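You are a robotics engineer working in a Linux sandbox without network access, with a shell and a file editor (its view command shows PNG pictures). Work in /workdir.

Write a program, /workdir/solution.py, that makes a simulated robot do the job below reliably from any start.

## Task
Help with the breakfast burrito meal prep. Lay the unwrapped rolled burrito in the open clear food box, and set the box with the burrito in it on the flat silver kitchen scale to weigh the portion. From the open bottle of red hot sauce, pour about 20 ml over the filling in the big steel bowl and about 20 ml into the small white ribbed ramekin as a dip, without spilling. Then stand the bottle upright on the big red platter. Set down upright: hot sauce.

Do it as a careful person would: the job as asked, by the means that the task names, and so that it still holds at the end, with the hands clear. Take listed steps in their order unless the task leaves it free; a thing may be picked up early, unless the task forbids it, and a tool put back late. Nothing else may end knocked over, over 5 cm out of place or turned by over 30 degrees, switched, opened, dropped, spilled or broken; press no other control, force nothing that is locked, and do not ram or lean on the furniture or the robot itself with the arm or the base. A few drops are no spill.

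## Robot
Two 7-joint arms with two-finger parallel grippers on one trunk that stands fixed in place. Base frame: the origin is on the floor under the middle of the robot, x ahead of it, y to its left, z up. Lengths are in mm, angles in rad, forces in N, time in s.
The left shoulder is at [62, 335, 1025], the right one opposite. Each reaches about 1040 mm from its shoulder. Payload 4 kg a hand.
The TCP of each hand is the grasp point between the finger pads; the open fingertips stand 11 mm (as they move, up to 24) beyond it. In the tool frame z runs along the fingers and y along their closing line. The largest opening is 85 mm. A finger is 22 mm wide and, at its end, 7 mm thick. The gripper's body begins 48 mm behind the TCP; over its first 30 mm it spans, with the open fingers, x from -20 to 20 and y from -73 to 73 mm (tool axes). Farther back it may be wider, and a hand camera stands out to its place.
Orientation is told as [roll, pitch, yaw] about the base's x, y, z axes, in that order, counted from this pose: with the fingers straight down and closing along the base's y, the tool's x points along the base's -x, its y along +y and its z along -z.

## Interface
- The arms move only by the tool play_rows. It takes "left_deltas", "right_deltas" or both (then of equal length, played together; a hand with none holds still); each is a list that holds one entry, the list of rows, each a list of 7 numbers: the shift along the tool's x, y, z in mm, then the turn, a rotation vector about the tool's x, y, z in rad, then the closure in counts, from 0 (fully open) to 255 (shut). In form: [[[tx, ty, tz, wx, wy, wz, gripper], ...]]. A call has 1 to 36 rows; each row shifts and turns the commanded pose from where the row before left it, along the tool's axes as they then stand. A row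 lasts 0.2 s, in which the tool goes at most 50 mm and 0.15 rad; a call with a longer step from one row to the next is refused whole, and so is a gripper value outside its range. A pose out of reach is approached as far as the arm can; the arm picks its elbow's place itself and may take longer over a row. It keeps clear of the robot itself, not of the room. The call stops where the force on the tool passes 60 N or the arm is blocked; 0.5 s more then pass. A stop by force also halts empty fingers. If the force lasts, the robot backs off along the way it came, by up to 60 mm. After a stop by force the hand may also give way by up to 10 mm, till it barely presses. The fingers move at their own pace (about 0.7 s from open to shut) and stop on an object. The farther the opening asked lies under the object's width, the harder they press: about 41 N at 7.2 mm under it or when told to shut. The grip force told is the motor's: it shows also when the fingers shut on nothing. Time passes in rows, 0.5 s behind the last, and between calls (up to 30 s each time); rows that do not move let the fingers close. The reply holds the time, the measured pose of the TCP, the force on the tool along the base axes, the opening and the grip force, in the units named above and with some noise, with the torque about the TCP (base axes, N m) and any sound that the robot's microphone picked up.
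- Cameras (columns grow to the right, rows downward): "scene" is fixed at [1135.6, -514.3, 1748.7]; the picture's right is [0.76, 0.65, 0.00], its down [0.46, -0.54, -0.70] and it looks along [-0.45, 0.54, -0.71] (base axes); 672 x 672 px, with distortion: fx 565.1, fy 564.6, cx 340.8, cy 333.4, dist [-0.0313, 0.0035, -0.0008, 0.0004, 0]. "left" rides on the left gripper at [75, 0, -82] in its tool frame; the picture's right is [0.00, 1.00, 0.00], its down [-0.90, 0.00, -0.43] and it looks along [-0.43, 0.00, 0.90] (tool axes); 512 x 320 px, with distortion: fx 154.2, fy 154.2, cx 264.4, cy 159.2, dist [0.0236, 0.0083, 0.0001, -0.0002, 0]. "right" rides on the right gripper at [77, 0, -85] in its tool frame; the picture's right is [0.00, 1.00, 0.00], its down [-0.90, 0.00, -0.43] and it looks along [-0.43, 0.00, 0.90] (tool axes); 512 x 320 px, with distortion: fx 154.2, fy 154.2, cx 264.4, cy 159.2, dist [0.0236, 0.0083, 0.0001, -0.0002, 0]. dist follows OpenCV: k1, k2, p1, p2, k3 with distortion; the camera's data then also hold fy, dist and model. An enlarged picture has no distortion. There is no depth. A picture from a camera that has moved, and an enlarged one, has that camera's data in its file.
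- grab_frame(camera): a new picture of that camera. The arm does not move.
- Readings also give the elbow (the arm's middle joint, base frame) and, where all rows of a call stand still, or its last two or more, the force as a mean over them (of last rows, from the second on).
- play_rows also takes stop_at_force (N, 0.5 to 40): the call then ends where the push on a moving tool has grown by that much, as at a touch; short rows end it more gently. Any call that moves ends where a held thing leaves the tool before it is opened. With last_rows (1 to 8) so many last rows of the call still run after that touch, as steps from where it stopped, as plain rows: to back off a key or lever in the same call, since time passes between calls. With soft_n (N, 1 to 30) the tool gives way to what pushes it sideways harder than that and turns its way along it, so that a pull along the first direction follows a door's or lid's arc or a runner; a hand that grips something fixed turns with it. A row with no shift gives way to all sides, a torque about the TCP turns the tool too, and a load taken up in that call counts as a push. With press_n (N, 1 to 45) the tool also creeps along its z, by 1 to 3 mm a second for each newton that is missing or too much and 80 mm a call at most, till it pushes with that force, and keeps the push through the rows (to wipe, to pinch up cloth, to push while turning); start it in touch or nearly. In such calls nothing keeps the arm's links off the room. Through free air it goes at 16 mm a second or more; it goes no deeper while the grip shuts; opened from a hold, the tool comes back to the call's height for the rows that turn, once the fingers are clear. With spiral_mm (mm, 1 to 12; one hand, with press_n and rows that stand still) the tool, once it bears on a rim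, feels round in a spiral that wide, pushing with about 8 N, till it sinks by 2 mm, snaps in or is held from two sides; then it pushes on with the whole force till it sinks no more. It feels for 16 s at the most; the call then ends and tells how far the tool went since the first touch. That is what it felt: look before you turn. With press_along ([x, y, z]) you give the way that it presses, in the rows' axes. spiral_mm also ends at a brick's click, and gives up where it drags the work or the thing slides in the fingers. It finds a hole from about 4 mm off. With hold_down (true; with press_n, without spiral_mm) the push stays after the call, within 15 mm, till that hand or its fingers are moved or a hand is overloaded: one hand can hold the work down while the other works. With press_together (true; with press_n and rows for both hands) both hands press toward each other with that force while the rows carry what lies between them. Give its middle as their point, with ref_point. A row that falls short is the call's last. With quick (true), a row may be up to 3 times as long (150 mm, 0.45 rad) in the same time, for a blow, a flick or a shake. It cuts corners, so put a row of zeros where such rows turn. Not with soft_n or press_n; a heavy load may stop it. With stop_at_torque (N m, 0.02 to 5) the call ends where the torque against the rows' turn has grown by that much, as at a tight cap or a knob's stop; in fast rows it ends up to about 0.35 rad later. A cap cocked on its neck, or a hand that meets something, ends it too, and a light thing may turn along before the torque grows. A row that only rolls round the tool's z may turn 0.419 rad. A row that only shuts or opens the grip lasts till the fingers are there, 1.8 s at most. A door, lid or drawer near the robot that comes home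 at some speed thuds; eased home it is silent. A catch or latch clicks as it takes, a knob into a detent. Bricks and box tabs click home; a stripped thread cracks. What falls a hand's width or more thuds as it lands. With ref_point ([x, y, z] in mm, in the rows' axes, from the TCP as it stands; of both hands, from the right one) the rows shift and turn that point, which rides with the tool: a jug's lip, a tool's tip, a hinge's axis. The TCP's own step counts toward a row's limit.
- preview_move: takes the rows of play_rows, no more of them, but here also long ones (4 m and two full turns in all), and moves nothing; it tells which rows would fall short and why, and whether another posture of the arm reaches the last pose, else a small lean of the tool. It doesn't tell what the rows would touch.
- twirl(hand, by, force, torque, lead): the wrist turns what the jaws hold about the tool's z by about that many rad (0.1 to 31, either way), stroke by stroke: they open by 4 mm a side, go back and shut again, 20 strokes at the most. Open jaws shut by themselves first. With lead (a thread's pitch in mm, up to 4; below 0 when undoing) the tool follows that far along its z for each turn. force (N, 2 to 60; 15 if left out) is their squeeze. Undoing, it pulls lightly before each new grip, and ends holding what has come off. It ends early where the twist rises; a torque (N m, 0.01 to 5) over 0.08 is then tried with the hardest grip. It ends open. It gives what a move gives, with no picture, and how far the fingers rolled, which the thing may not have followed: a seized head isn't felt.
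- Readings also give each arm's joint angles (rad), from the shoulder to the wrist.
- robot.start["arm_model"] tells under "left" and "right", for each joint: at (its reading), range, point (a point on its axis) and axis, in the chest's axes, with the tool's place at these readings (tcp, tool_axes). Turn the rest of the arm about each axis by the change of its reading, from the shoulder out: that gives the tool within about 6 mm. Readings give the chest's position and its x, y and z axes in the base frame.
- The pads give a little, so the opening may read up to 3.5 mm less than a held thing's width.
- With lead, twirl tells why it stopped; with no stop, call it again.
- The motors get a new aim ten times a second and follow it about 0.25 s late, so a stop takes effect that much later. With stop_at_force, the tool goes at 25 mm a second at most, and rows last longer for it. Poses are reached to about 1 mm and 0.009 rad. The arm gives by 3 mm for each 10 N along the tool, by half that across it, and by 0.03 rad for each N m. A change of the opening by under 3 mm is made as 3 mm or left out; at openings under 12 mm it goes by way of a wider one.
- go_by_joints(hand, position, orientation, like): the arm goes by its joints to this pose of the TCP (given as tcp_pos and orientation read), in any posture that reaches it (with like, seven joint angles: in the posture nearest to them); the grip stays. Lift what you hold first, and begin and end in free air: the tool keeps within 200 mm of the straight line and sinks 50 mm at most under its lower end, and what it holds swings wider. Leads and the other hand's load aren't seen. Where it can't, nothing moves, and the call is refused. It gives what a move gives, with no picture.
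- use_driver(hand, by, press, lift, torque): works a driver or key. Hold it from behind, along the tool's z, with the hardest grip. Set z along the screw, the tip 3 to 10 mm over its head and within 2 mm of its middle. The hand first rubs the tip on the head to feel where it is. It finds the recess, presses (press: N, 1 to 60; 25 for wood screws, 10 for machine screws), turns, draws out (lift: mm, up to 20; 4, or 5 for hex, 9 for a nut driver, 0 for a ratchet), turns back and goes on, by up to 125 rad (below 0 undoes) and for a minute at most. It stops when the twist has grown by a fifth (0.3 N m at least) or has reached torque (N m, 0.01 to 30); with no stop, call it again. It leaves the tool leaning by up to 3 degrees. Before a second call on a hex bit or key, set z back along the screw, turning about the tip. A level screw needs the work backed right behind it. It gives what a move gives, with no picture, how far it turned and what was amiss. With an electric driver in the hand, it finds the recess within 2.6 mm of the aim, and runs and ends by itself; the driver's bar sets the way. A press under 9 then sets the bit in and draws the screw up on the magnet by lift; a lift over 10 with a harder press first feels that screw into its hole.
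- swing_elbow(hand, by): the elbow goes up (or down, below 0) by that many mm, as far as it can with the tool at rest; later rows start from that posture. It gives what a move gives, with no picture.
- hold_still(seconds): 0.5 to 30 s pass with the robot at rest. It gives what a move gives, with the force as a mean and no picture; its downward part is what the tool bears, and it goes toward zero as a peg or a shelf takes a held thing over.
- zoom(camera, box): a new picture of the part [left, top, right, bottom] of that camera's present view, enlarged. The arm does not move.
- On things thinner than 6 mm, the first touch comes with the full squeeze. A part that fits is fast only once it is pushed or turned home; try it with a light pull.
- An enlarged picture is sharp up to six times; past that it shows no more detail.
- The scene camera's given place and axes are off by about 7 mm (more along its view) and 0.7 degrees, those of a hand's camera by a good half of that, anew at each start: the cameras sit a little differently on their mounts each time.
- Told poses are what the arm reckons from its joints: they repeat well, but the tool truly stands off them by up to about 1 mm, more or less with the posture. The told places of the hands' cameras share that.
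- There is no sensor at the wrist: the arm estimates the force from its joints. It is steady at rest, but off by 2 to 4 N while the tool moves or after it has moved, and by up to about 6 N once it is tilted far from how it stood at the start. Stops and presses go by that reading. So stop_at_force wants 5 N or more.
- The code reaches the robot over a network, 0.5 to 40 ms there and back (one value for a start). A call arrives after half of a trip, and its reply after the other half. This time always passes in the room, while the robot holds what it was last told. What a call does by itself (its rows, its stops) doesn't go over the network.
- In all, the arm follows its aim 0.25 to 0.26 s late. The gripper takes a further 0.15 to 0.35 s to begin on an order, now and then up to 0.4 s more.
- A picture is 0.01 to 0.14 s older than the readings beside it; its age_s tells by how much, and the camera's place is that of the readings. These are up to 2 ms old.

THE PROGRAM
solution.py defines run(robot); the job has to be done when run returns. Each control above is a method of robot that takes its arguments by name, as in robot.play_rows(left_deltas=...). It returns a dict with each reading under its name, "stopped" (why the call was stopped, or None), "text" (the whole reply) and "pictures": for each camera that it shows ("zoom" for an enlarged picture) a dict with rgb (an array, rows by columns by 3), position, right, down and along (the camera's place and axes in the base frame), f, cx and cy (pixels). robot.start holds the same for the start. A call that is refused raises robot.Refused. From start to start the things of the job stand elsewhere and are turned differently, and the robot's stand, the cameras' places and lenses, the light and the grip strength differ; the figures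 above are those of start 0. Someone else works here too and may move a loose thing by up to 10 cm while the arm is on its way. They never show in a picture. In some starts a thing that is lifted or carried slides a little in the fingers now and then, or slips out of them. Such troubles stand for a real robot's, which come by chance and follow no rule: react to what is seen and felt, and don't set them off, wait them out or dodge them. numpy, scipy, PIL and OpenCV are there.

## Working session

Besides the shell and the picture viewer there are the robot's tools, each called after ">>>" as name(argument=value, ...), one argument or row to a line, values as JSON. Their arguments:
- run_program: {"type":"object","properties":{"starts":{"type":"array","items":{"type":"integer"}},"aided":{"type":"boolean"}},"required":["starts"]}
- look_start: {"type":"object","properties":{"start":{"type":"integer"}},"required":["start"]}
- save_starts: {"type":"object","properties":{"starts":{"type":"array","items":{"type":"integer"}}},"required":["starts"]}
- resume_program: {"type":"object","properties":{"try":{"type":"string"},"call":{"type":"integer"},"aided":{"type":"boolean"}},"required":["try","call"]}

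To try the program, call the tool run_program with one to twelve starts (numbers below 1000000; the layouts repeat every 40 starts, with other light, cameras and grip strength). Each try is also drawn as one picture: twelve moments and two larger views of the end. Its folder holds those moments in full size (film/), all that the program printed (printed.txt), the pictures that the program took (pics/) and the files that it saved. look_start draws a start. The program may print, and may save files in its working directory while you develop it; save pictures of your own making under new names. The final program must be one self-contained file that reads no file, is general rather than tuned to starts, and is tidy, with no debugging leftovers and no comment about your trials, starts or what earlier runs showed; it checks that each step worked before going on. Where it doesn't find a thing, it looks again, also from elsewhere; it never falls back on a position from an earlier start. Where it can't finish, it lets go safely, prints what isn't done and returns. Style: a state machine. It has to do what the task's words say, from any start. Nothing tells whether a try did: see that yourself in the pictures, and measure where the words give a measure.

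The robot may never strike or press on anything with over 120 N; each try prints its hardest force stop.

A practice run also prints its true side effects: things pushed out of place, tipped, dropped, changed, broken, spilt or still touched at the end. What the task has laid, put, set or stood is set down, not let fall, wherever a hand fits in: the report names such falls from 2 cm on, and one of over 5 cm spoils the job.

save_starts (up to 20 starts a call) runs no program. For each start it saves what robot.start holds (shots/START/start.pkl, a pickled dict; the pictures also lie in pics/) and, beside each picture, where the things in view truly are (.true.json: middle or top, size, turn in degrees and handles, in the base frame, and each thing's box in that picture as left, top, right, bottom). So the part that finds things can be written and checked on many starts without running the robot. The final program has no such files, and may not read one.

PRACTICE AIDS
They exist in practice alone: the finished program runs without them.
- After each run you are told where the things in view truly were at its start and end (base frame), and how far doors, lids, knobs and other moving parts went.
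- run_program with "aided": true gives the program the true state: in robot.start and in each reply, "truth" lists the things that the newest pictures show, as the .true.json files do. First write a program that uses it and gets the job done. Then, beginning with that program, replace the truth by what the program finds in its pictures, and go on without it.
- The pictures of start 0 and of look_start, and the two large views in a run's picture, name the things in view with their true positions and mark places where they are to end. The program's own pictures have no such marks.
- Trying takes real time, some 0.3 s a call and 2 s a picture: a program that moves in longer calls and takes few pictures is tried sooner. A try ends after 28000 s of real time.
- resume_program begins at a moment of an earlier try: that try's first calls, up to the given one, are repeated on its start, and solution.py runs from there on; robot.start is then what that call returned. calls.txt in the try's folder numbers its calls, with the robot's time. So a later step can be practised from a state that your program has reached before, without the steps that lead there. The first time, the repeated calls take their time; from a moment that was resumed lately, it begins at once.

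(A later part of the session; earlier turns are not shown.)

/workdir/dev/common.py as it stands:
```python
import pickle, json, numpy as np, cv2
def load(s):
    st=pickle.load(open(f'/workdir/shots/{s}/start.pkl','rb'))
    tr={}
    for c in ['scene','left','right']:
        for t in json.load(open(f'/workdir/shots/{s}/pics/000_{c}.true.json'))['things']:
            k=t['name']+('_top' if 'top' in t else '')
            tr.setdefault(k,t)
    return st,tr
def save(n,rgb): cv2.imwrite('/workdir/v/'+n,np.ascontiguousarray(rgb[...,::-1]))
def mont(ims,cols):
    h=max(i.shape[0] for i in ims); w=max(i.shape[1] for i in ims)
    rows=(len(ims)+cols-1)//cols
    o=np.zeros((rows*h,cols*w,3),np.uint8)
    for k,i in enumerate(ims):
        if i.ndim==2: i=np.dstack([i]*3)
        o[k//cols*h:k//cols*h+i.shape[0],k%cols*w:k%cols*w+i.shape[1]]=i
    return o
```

View /workdir/v/m0.png

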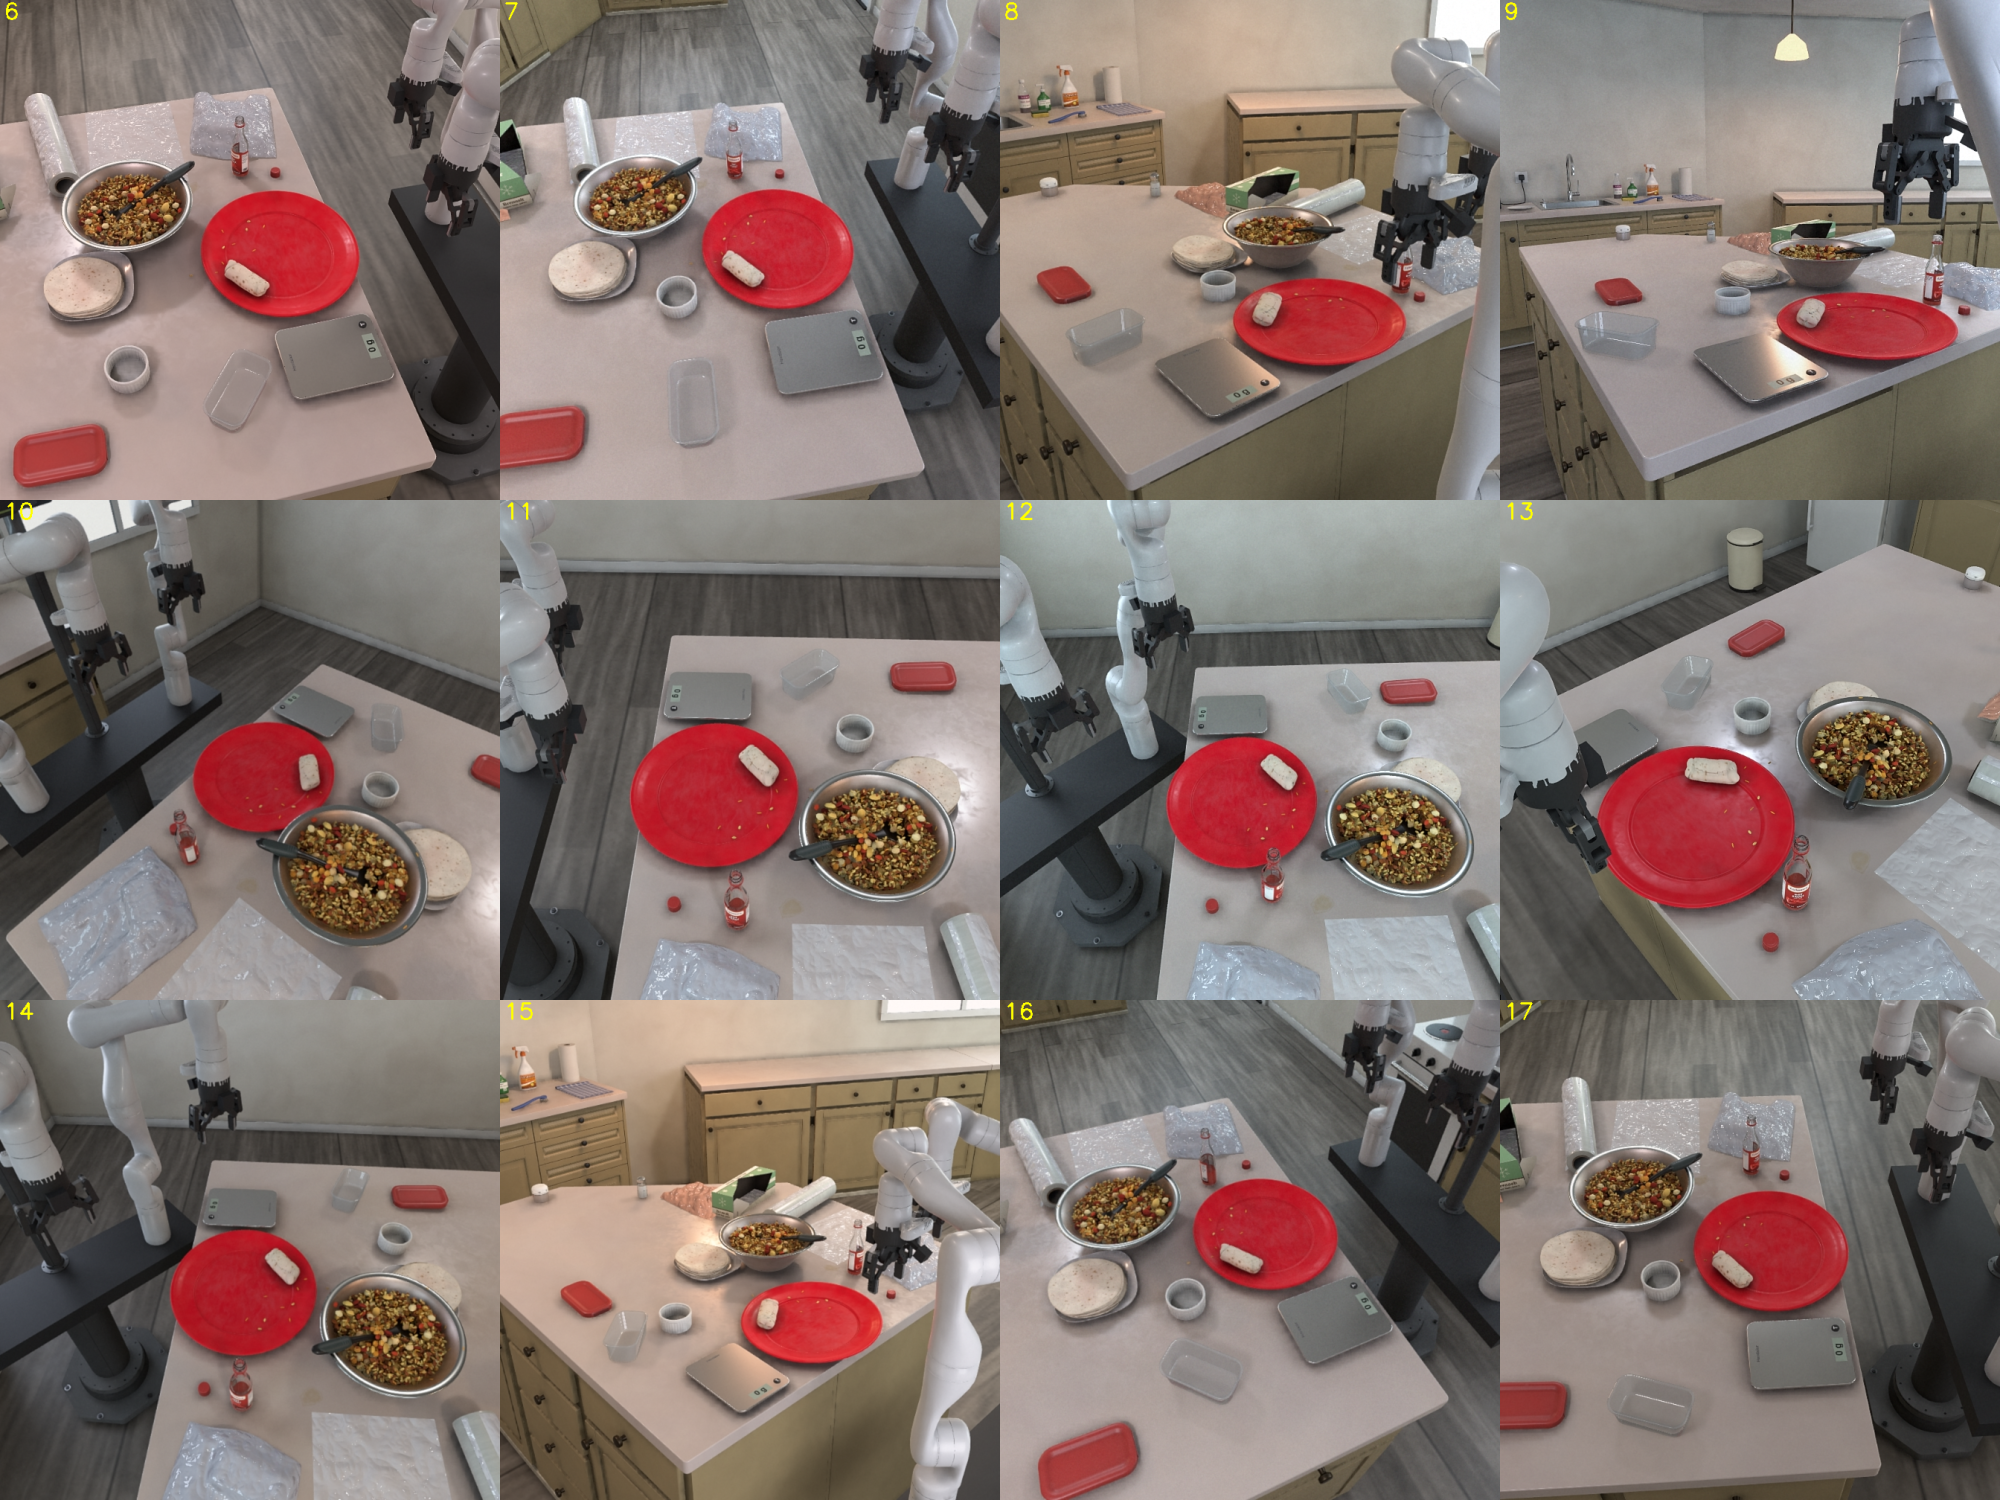

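View /workdir/v/m1.png

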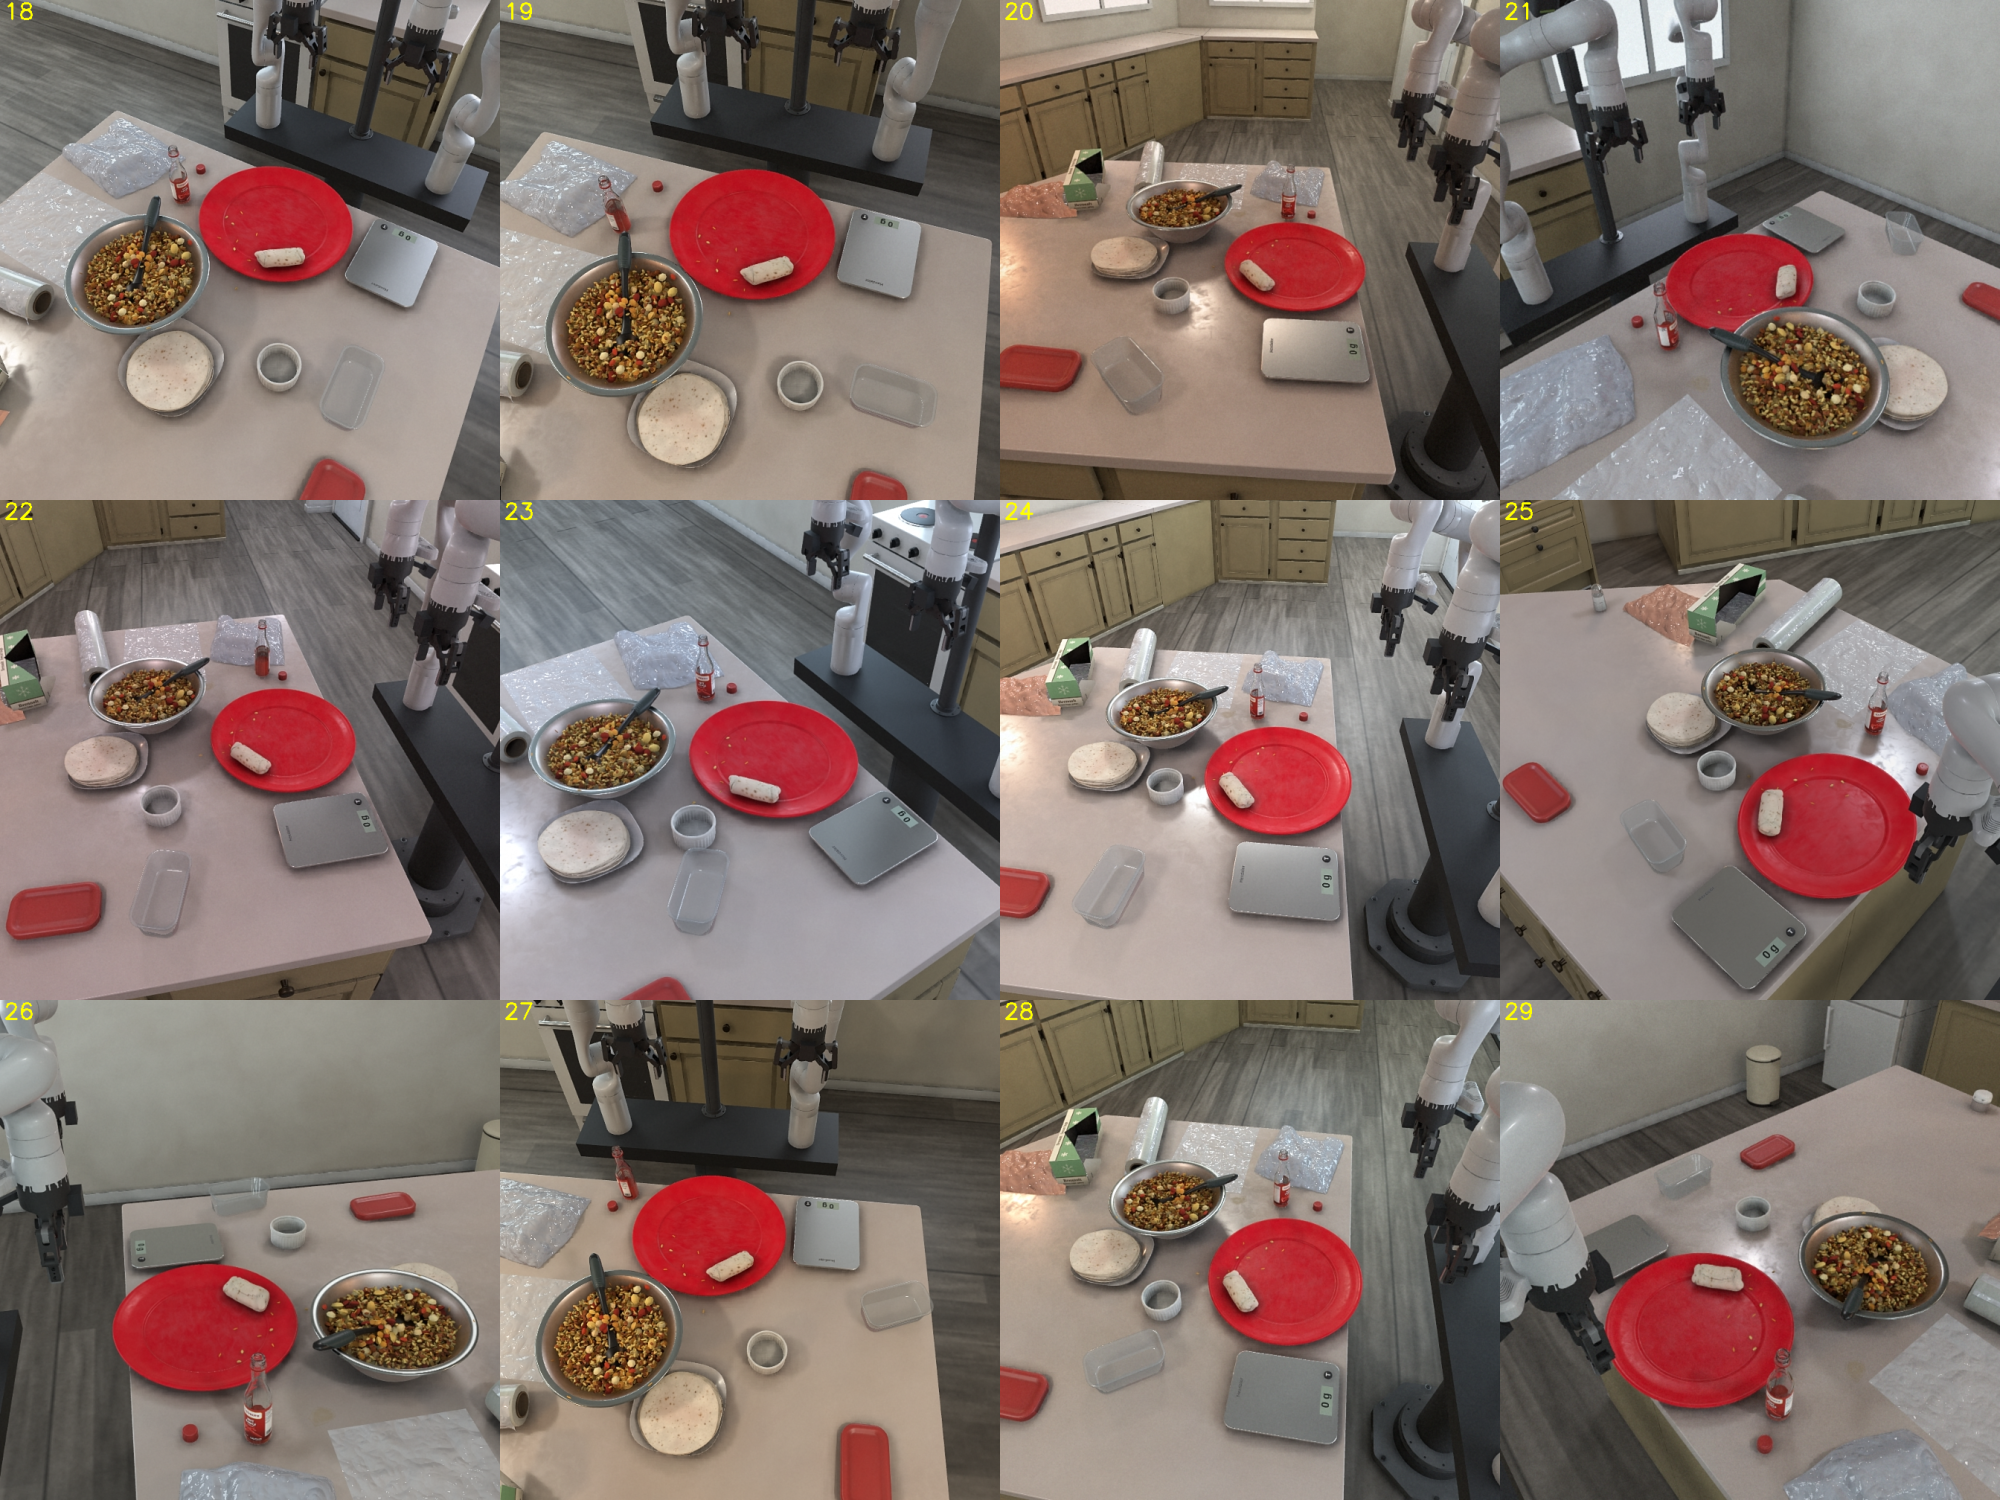

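View /workdir/v/m2.png

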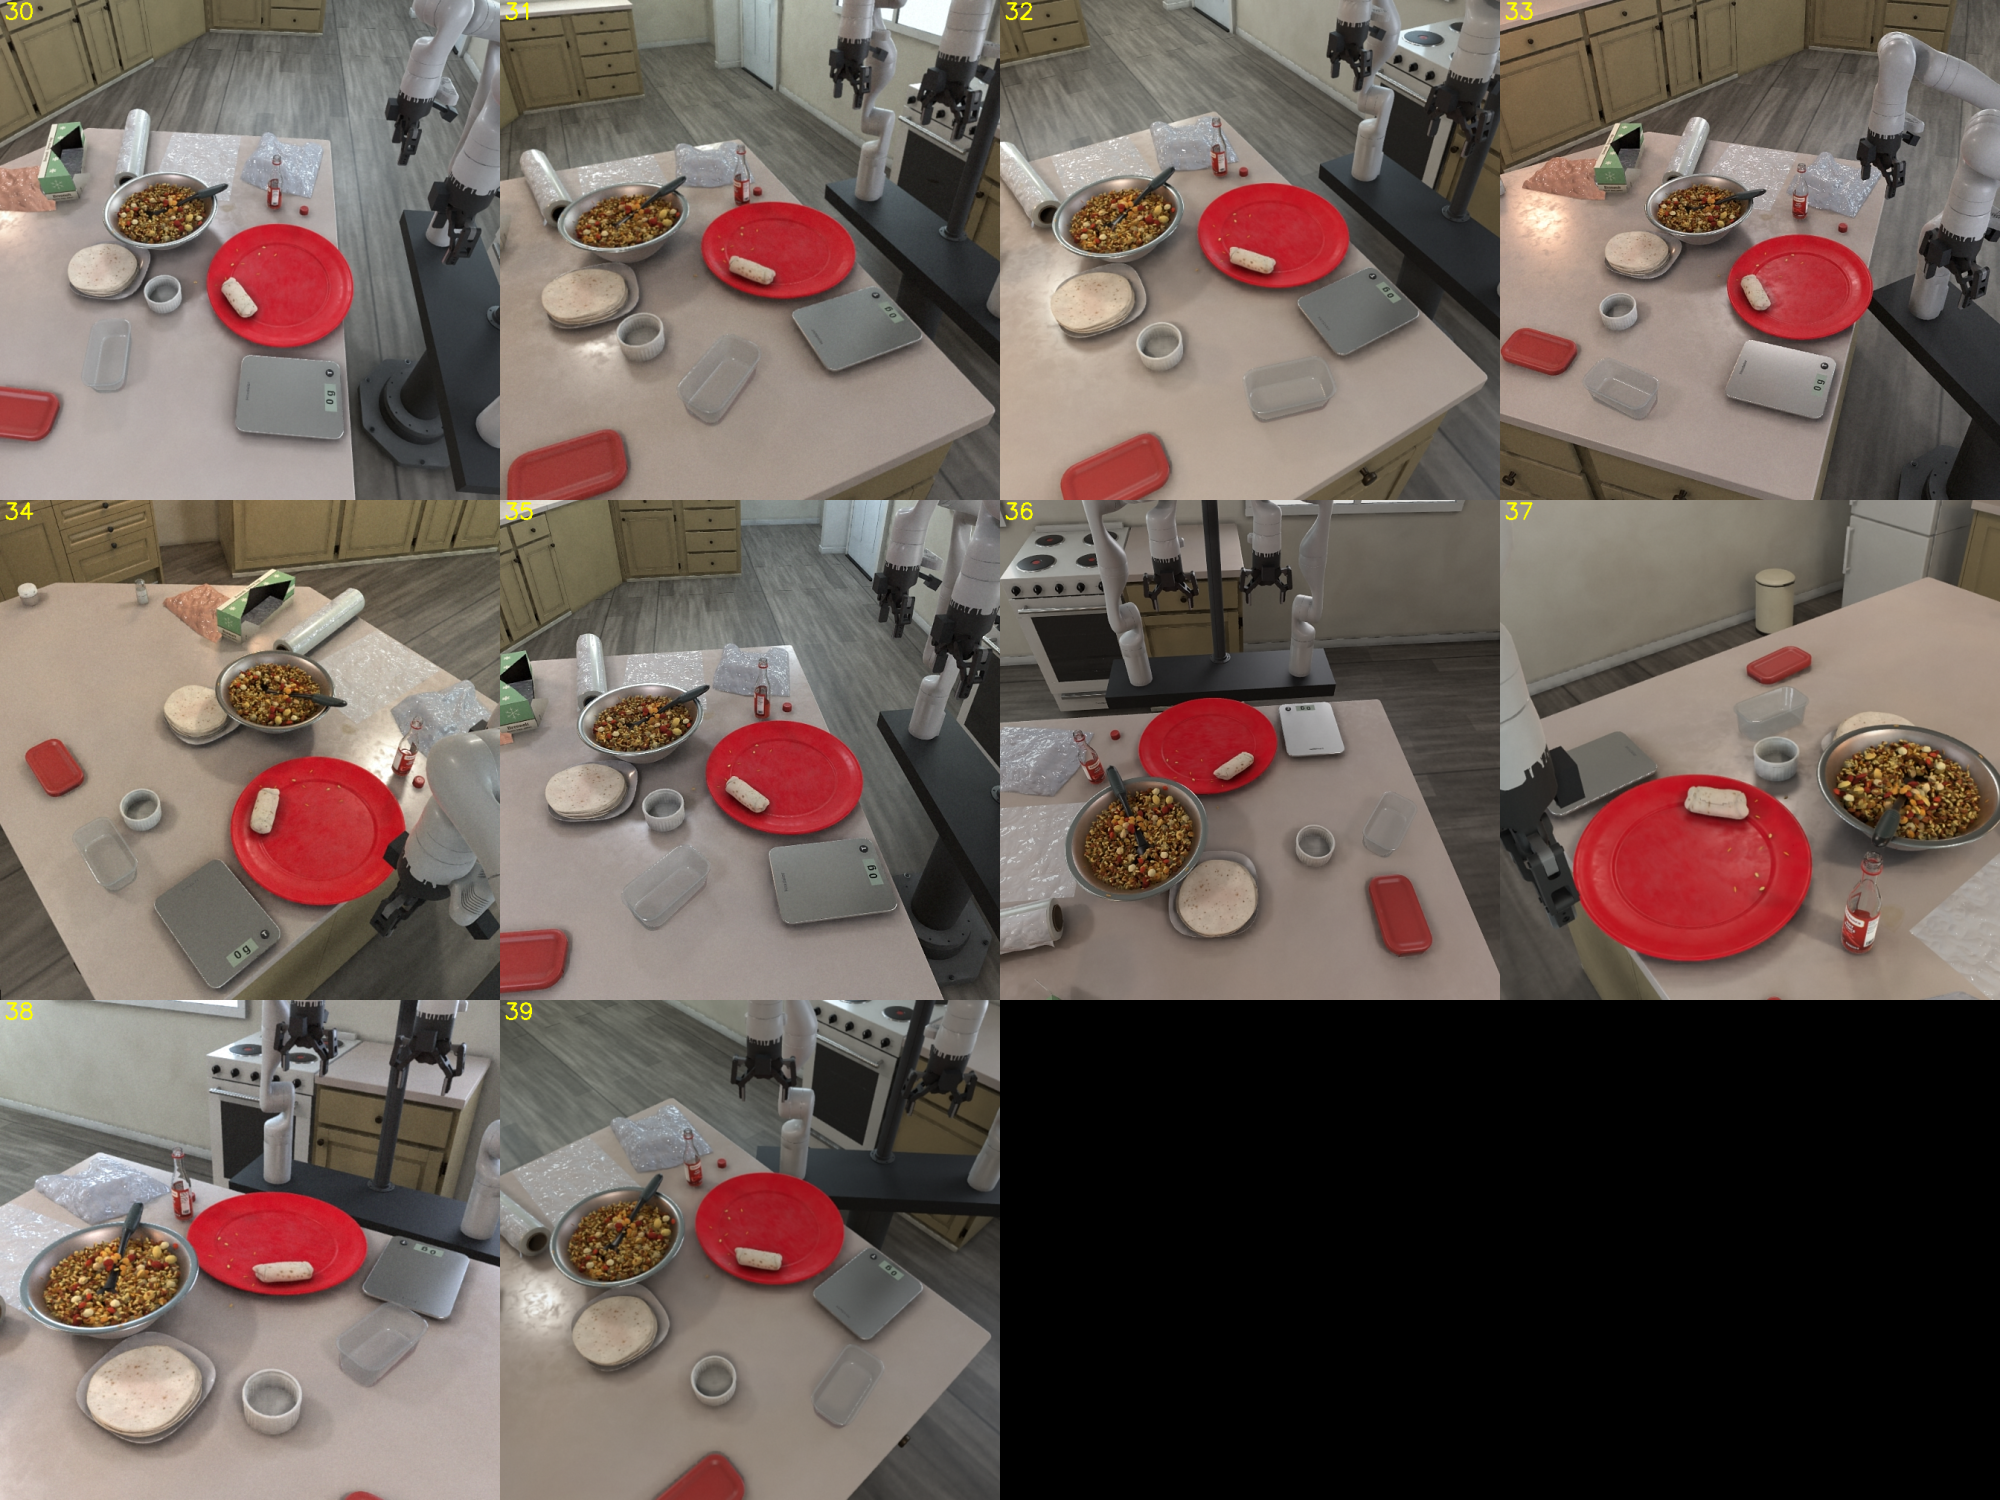

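```bash
cd /workdir; cat > dev/basic.py <<'E'
import numpy as np, cv2, pickle, time
from scipy.spatial.transform import Rotation as Rot
R0=np.diag([-1.,1.,-1.])
def pose(r,h):
    return np.array(r[h+'_tcp_pos'],float), Rot.from_euler('xyz',r[h+'_orientation']).as_matrix()@R0
def project(c,P):
    P=np.asarray(P,float)-c['position']
    x=P@c['right']/(P@c['along']); y=P@c['down']/(P@c['along'])
    if c.get('dist') is not None:
        k1,k2,p1,p2,k3=c['dist']; r2=x*x+y*y; g=1+k1*r2+k2*r2*r2+k3*r2**3
        x,y=x*g+2*p1*x*y+p2*(r2+2*x*x), y*g+p1*(r2+2*y*y)+2*p2*x*y
    return np.stack([c['cx']+c['f']*x,c['cy']+c.get('fy',c['f'])*y],-1)
def rows_to(p,R,p1,R1,g,step=40,turn=.12):
    rv=Rot.from_matrix(R.T@R1).as_rotvec()
    n=int(max(1,np.ceil(np.linalg.norm(p1-p)/step),np.ceil(np.linalg.norm(rv)/turn)))
    out=[];Rc=R
    for i in range(n):
        out.append([*map(float,Rc.T@(p1-p)/n),*map(float,rv/n),g]); Rc=Rc@Rot.from_rotvec(rv/n).as_matrix()
    return out
def toolR(az,tilt,flip=False):
    z=np.array([np.cos(az)*np.sin(tilt),np.sin(az)*np.sin(tilt),-np.cos(tilt)])
    y=np.array([-np.sin(az),np.cos(az),0.])*(-1 if flip else 1)
    return np.stack([np.cross(y,z),y,z],1)
E
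cat dev/basic.py > solution.py; cat >> solution.py <<'E'
def run(robot):
    s=robot.start
    print([k for k in s]); print(s.get('truth'))
    sc=s['pictures']['scene']
    T={t['name']:t for t in s['truth'] if 'centre' in t} if isinstance(s['truth'],list) else None
    for n in ['hot sauce bottle','food box','rolled burrito','ramekin']:
        u,v=project(sc,T[n]['centre'])
        t0=time.time()
        r=robot.zoom(camera='scene',box=[int(u-56),int(v-56),int(u+56),int(v+56)])
        z=r['pictures']['zoom']; print(n,u,v,time.time()-t0,z['rgb'].shape,{k:v for k,v in z.items() if k!='rgb'},r['text'],list(r))
    p,R=pose(s,'right')
    b=np.array(T['hot sauce bottle']['centre'])
    R1=toolR(0,np.radians(75)); p1=b+[-110,0,30]
    rows=rows_to(p,R,p1+[0,0,150],R1,0)
    print(robot.preview_move(right_deltas=[rows]))
    t0=time.time()
    r=robot.play_rows(right_deltas=[rows]); print(time.time()-t0,r['text'],list(r['pictures']))
    p,R=pose(r,'right'); print(R,R1)
    r=robot.play_rows(right_deltas=[rows_to(p,R,p1,R1,0)]); print(r['text'],list(r['pictures']))
    r=robot.zoom(camera='right',box=[156,60,356,260]); z=r['pictures']['zoom']; print(z['rgb'].shape,{k:v for k,v in z.items() if k!='rgb'})
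    r=robot.zoom(camera='right',box=[0,0,512,320]); z=r['pictures']['zoom']; print(z['rgb'].shape,{k:v for k,v in z.items() if k!='rgb'})
    r=robot.grab_frame(camera='right'); print(r['text'])
    print(robot.preview_move(left_deltas=[[[-700,0,200,0,0,0,0]]])['text'])
    print(robot.hold_still(seconds=2)['text'])
E
```

```text
(no output)
```

>>> run_program(
  starts=[0],
  aided=true,
)

```text
start 0: the program ran to its end; ended at 9 s after 12 calls; force stops 0; side effects: none; picture: runs/003_start0/film.png
truly, at the start (base frame, mm): rolled burrito middle [716.0, 72.0, 932.0]; food box top [925.0, 377.0, 914.0], turned -73.0 degrees; food box middle [925.0, 377.0, 940.0], turned -73.0 degrees; kitchen scale pan top [598.0, 310.0, 928.0], turned -90.0 degrees; hot sauce bottle middle [721.0, -271.0, 1001.0], turned -163.0 degrees; steel mixing bowl middle [954.0, -157.0, 963.0], turned 180.0 degrees; ramekin middle [878.0, 170.0, 933.0], turned -174.0 degrees; red platter top [614.0, -19.0, 914.0], turned 180.0 degrees; kitchen scale tare button middle [494.0, 255.0, 929.0], slid to -0.0 (shut 0.0, open 2.0); lid middle [550.0, -280.0, 919.0], turned 180.0 degrees; red platter middle [614.0, 1.0, 922.0], turned 180.0 degrees; kitchen scale middle [580.0, 310.0, 919.0], turned -90.0 degrees
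truly, at the end (base frame, mm): rolled burrito middle [716.0, 72.0, 932.0]; food box top [925.0, 377.0, 914.0], turned -73.0 degrees; food box middle [925.0, 377.0, 940.0], turned -73.0 degrees; kitchen scale pan top [598.0, 310.0, 928.0], turned -90.0 degrees; hot sauce bottle middle [721.0, -271.0, 1001.0], turned -163.0 degrees; steel mixing bowl middle [954.0, -157.0, 963.0], turned 180.0 degrees; ramekin middle [878.0, 170.0, 933.0], turned -174.0 degrees; red platter top [614.0, -19.0, 914.0], turned 180.0 degrees; lid middle [550.0, -280.0, 919.0], turned 180.0 degrees; wrapped burrito middle [670.0, -436.0, 924.0]; wrapped burrito middle [658.0, -461.0, 953.0]; wrapped burrito middle [646.0, -485.0, 926.0]; freezer bag middle [622.0, -505.0, 927.0]; serving spoon middle [915.0, -174.0, 1002.0], turned 24.0 degrees; red platter middle [614.0, 1.0, 922.0], turned 180.0 degrees; kitchen scale tare button middle [494.0, 255.0, 929.0], slid to -0.0 (shut 0.0, open 2.0)
truly, parts that move: kitchen scale tare button slides from 0 (shut) to 2 (open) mm: -0 at the start, -0 to -0 on the way, -0 at the end
1  3.99998933e-03  9.65138104e-01]
 [ 1.04684801e-03  9.99992000e-01 -3.86057300e-03]
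 [-9.65145825e-01 -2.16840434e-19 -2.61712699e-01]] [[-0.25881905 -0.          0.96592583]
 [ 0.          1.          0.        ]
 [-0.96592583  0.         -0.25881905]]
time: 6.0
left_tcp_pos: [345.8, 149.1, 1223.5]
left_orientation: [0.0, -0.002, -0.002]
left_contact_force: [0.9, 1.7, -2.0]
left_wrist_torque: [-0.25, 0.14, 0.02]
left_width: 85.1
left_gripper_force: 0.1
left_joint angles: [0.344, 0.096, -0.253, 1.19, 0.026, 1.857, 2.553]
left_elbow: [98.9, 322.0, 1444.1]
right_tcp_pos: [611.3, -270.9, 1030.6]
right_orientation: [-0.004, -1.309, 0.009]
right_contact_force: [-1.9, 0.1, 3.1]
right_wrist_torque: [0.25, 0.51, -0.4]
right_width: 85.1
right_gripper_force: 0.0
right_joint angles: [0.115, 0.412, -0.134, 2.433, 2.861, 1.031, 0.14]
right_elbow: [226.9, -316.1, 1411.1]
right joints allow a turn about the tool's z of: [5.061, -3.142]
chest position: [-0.1, -0.1, 1024.9]
chest axes: [[1.0, 0.0, 0.0], [0.0, 1.0, 0.0], [0.0, 0.0, 1.0]] []
(320, 512, 3) {'position': array([ 510.5, -270.8,  979.2]), 'right': array([-5.1e-03,  1.0e+00,  2.0e-04]), 'down': array([-0.1804, -0.0011,  0.9836]), 'along': array([0.9836, 0.0049, 0.1804]), 'f': 249.5, 'cx': 268.9, 'cy': 158.7, 'age_s': 0.032}
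(320, 512, 3) {'position': array([ 510.5, -270.7,  979.1]), 'right': array([-5.1e-03,  1.0e+00,  1.0e-04]), 'down': array([-0.1799, -0.001 ,  0.9837]), 'along': array([0.9837, 0.005 , 0.1799]), 'f': 159.2, 'cx': 259.5, 'cy': 159.2, 'age_s': 0.029}
taken
left hand would fall short: row 1 (row 1: joint 6 at its end (1 is at the shoulder); short by 437.0 mm and 0.0 rad; no clear posture reaches the last pose from here)
time: 8.6
left_tcp_pos: [345.9, 149.1, 1223.4]
left_orientation: [0.0, -0.002, -0.002]
left_contact_force: [0.8, 1.7, -2.1]
left_mean force: [0.76, 1.6, -2.0]
left_wrist_torque: [-0.26, 0.13, 0.02]
left_width: 85.1
left_gripper_force: 0.1
left_joint angles: [0.344, 0.098, -0.253, 1.19, 0.026, 1.857, 2.553]
left_elbow: [98.9, 322.0, 1444.1]
right_tcp_pos: [611.5, -270.8, 1030.9]
right_orientation: [-0.005, -1.307, 0.011]
right_contact_force: [-2.1, 0.1, 3.1]
right_mean force: [-2.14, 0.04, 3.08]
right_wrist_torque: [0.34, 0.57, -0.38]
right_width: 85.1
right_gripper_force: 0.1
right_joint angles: [0.117, 0.41, -0.134, 2.431, 2.861, 1.028, 0.141]
right_elbow: [226.9, -316.1, 1411.1]
chest position: [-0.1, -0.1, 1024.9]
chest axes: [[1.0, 0.0, 0.0], [0.0, 1.0, 0.0], [0.0, 0.0, 1.0]]
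```

```bash
cd /workdir; ls -R runs/003_start0 | head -60; cat runs/003_start0/calls.txt; cut -c1-900 runs/003_start0/printed.txt | head -12; cat runs/003_start0/pics/*zoom*.json | head -c 600; cd dev; python3 -c "
from common import *
import glob
f=sorted(glob.glob('../runs/003_start0/pics/*.png')); print(f)
ims=[cv2.imread(x)[...,::-1] for x in f if not '000_' in x]
save('a.png',mont(ims,4))"
```

```text
runs/003_start0:
calls.txt
film
film.png
pics
printed.txt
solution.py

runs/003_start0/film:
00_0s.png
01_0s.png
02_0s.png
03_6s.png
04_6s.png
05_6s.png
06_6s.png
07_6s.png
08_6s.png
09_9s.png
10_9s.png
11_9s.png

runs/003_start0/pics:
000_left.json
000_left.png
000_right.json
000_right.png
000_scene.json
000_scene.png
001_zoom.json
001_zoom.png
002_zoom.json
002_zoom.png
003_zoom.json
003_zoom.png
004_zoom.json
004_zoom.png
009_zoom.json
009_zoom.png
010_zoom.json
010_zoom.png
011_right.json
011_right.png
1 0.0 s zoom
2 0.1 s zoom
3 0.1 s zoom
4 0.1 s zoom
5 0.2 s preview_move
6 4.7 s play_rows
7 6.0 s play_rows
8 6.0 s zoom
9 6.1 s zoom
10 6.1 s grab_frame
11 6.1 s preview_move
12 8.6 s hold_still
['stopped', 'text', 'time', 'left_tcp_pos', 'left_orientation', 'left_contact_force', 'left_wrist_torque', 'left_width', 'left_gripper_force', 'left_joint angles', 'left_elbow', 'right_tcp_pos', 'right_orientation', 'right_contact_force', 'right_wrist_torque', 'right_width', 'right_gripper_force', 'right_joint angles', 'right_elbow', 'chest position', 'chest axes', 'truth', 'pictures', 'arm_model']
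[{'name': 'rolled burrito', 'centre': [716.0, 72.0, 932.0], 'corners': [[732.0, 18.0, 939.0], [759.0, 49.0, 942.0], [701.0, 125.0, 928.0], [669.0, 99.0, 936.0]], 'top_z': 953.0}, {'name': 'food box', 'top': [925.0, 377.0, 914.0], 'size': [130.0, 58.0], 'yaw': -73.0}, {'name': 'food box', 'centre': [925.0, 377.0, 940.0], 'size': [162.0, 90.0, 61.0], 'yaw': -73.0, 'tilt': 0, 'foot_top_z': [910.0, 971.0]}, {'name': 'kitchen scale pan', 'top': [598.0, 310.0, 928.0], 'size': [146.0, 140.0], 'yaw': -90.0}, {'name': 'hot sauce bottle', 'centre': [721.0, -271.0, 1001.0], 'size': [46.0, 46.0, 183.0], 'yaw': -163.0, 'tilt': 0, 'foot_top_z': [910.0, 1093.0]}, {'name': 'steel mixing bowl', 'centre': [954.0, -157.0, 963.0], 'size': [314.0, 314.0, 106.0], 'yaw': 180.0, 'tilt': 0, 'foot_top_z': [910.0, 1015.0]}, {'name': 'ramekin', 'centre': [878.0, 170.0, 933.0], 'size': [90.0, 88.0, 46.0], 'yaw': -17
hot sauce bottle 235.37134414924913 468.34824965469477 2.0337045192718506 (672, 672, 3) {'position': array([1135.6, -514.3, 1748.7]), 'right': array([0.7632, 0.6461, 0.    ]), 'down': array([ 0.459 , -0.5422, -0.7038]), 'along': array([-0.4547,  0.5372, -0.7104]), 'f': 3349.3, 'cx': 966.6, 'cy': -467.1, 'age_s': 0.029} 5.93 times; it has an f, cx and cy of its own ['stopped', 'text', '5.93 times; it has an f, cx and cy of its own', 'truth', 'pictures']
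food box 544.2305256849133 328.07116707091967 1.0916223526000977 (672, 672, 3) {'position': array([1135.6, -514.3, 1748.7]), 'right': array([0.7632, 0.6461, 0.    ]), 'down': array([ 0.459 , -0.5422, -0.7038]), 'along': array([-0.4547,  0.5372, -0.7104]), 'f': 3349.3, 'cx': -874.2, 'cy': 367.5, 'age_s': 0.046} 5.93 times; it has an f, cx and cy of its own ['stopped', 'text', '5.93 times; it has an f, cx and cy of its own', 'truth', 'pictures']
rolled burrito 371.27229650474567 366.8222320868497 1.242344856262207 (672, 672, 3) {'position': array([1135.6, -514.3, 1748.7]), 'right': array([0.7632, 0.6461, 0.    ]), 'down': array([ 0.459 , -0.5422, -0.7038]), 'along': array([-0.4547,  0.5372, -0.7104]), 'f': 3381.6, 'cx': 155.0, 'cy': 140.1, 'age_s': 0.043} 5.98 times; it has an f, cx and cy of its own ['stopped', 'text', '5.98 times; it has an f, cx and cy of its own', 'truth', 'pictures']
ramekin 470.9546881544966 378.29423544216627 1.0708394050598145 (672, 672, 3) {'position': array([1135.6, -514.3, 1748.7]), 'right': array([0.7632, 0.6461, 0.    ]), 'down': array([ 0.459 , -0.5422, -0.7038]), 'along': array([-0.4547,  0.5372, -0.7104]), 'f': 3366.6, 'cx': -436.2, 'cy': 68.5, 'age_s': 0.04} 5.96 times; it has an f, cx and cy of its own ['stopped', 'text', '5.96 times; it has an f, cx and cy of its own', 'truth', 'pictures']
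{'stopped': None, 'text': 'every row is in reach', 'every row is in reach': '', 'truth': [{'name': 'rolled burrito', 'centre': [716.0, 72.0, 932.0], 'corners': [[732.0, 18.0, 939.0], [759.0, 49.0, 942.0], [701.0, 125.0, 928.0], [669.0, 99.0, 936.0]], 'top_z': 953.0}, {'name': 'food box', 'top': [925.0, 377.0, 914.0], 'size': [130.0, 58.0], 'yaw': -73.0}, {'name': 'food box', 'centre': [925.0, 377.0, 940.0], 'size': [162.0, 90.0, 61.0], 'yaw': -73.0, 'tilt': 0, 'foot_top_z': [910.0, 971.0]}, {'name': 'kitchen scale pan', 'top': [598.0, 310.0, 928.0], 'size': [146.0, 140.0], 'yaw': -90.0}, {'name': 'hot sauce bottle', 'centre': [721.0, -271.0, 1001.0], 'size': [46.0, 46.0, 183.0], 'yaw': -163.0, 'tilt': 0, 'foot_top_z': [910.0, 1093.0]}, {'name': 'steel mixing bowl', 'centre': [954.0, -157.0, 963.0], 'size': [314.0, 314.0, 106.0], 'yaw': 180.0, 'tilt': 0, 'foot_top_z': [910.0, 1015.0]}, {'
7.829270839691162 time: 4.7
left_tcp_pos: [345.9, 149.0, 1223.5]
left_orientation: [0.0, -0.002, -0.002]
left_contact_force: [-0.9, 1.4, -1.9]
left_wrist_torque: [-0.22, -0.13, 0.03]
{"position": [1135.6, -514.3, 1748.7], "right": [0.7632, 0.6461, 0.0], "down": [0.459, -0.5422, -0.7038], "along": [-0.4547, 0.5372, -0.7104], "f": 3349.3, "cx": 966.6, "cy": -467.1, "age_s": 0.029}{"position": [1135.6, -514.3, 1748.7], "right": [0.7632, 0.6461, 0.0], "down": [0.459, -0.5422, -0.7038], "along": [-0.4547, 0.5372, -0.7104], "f": 3349.3, "cx": -874.2, "cy": 367.5, "age_s": 0.046}{"position": [1135.6, -514.3, 1748.7], "right": [0.7632, 0.6461, 0.0], "down": [0.459, -0.5422, -0.7038], "along": [-0.4547, 0.5372, -0.7104], "f": 3381.6, "cx": 155.0, "cy": 140.1, "age_s": 0.043}{"posit['../runs/003_start0/pics/000_left.png', '../runs/003_start0/pics/000_right.png', '../runs/003_start0/pics/000_scene.png',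 '../runs/003_start0/pics/001_zoom.png', '../runs/003_start0/pics/002_zoom.png', '../runs/003_start0/pics/003_zoom.png', '../runs/003_start0/pics/004_zoom.png', '../runs/003_start0/pics/009_zoom.png', '../runs/003_start0/pics/010_zoom.png', '../runs/003_start0/pics/011_right.png']
```

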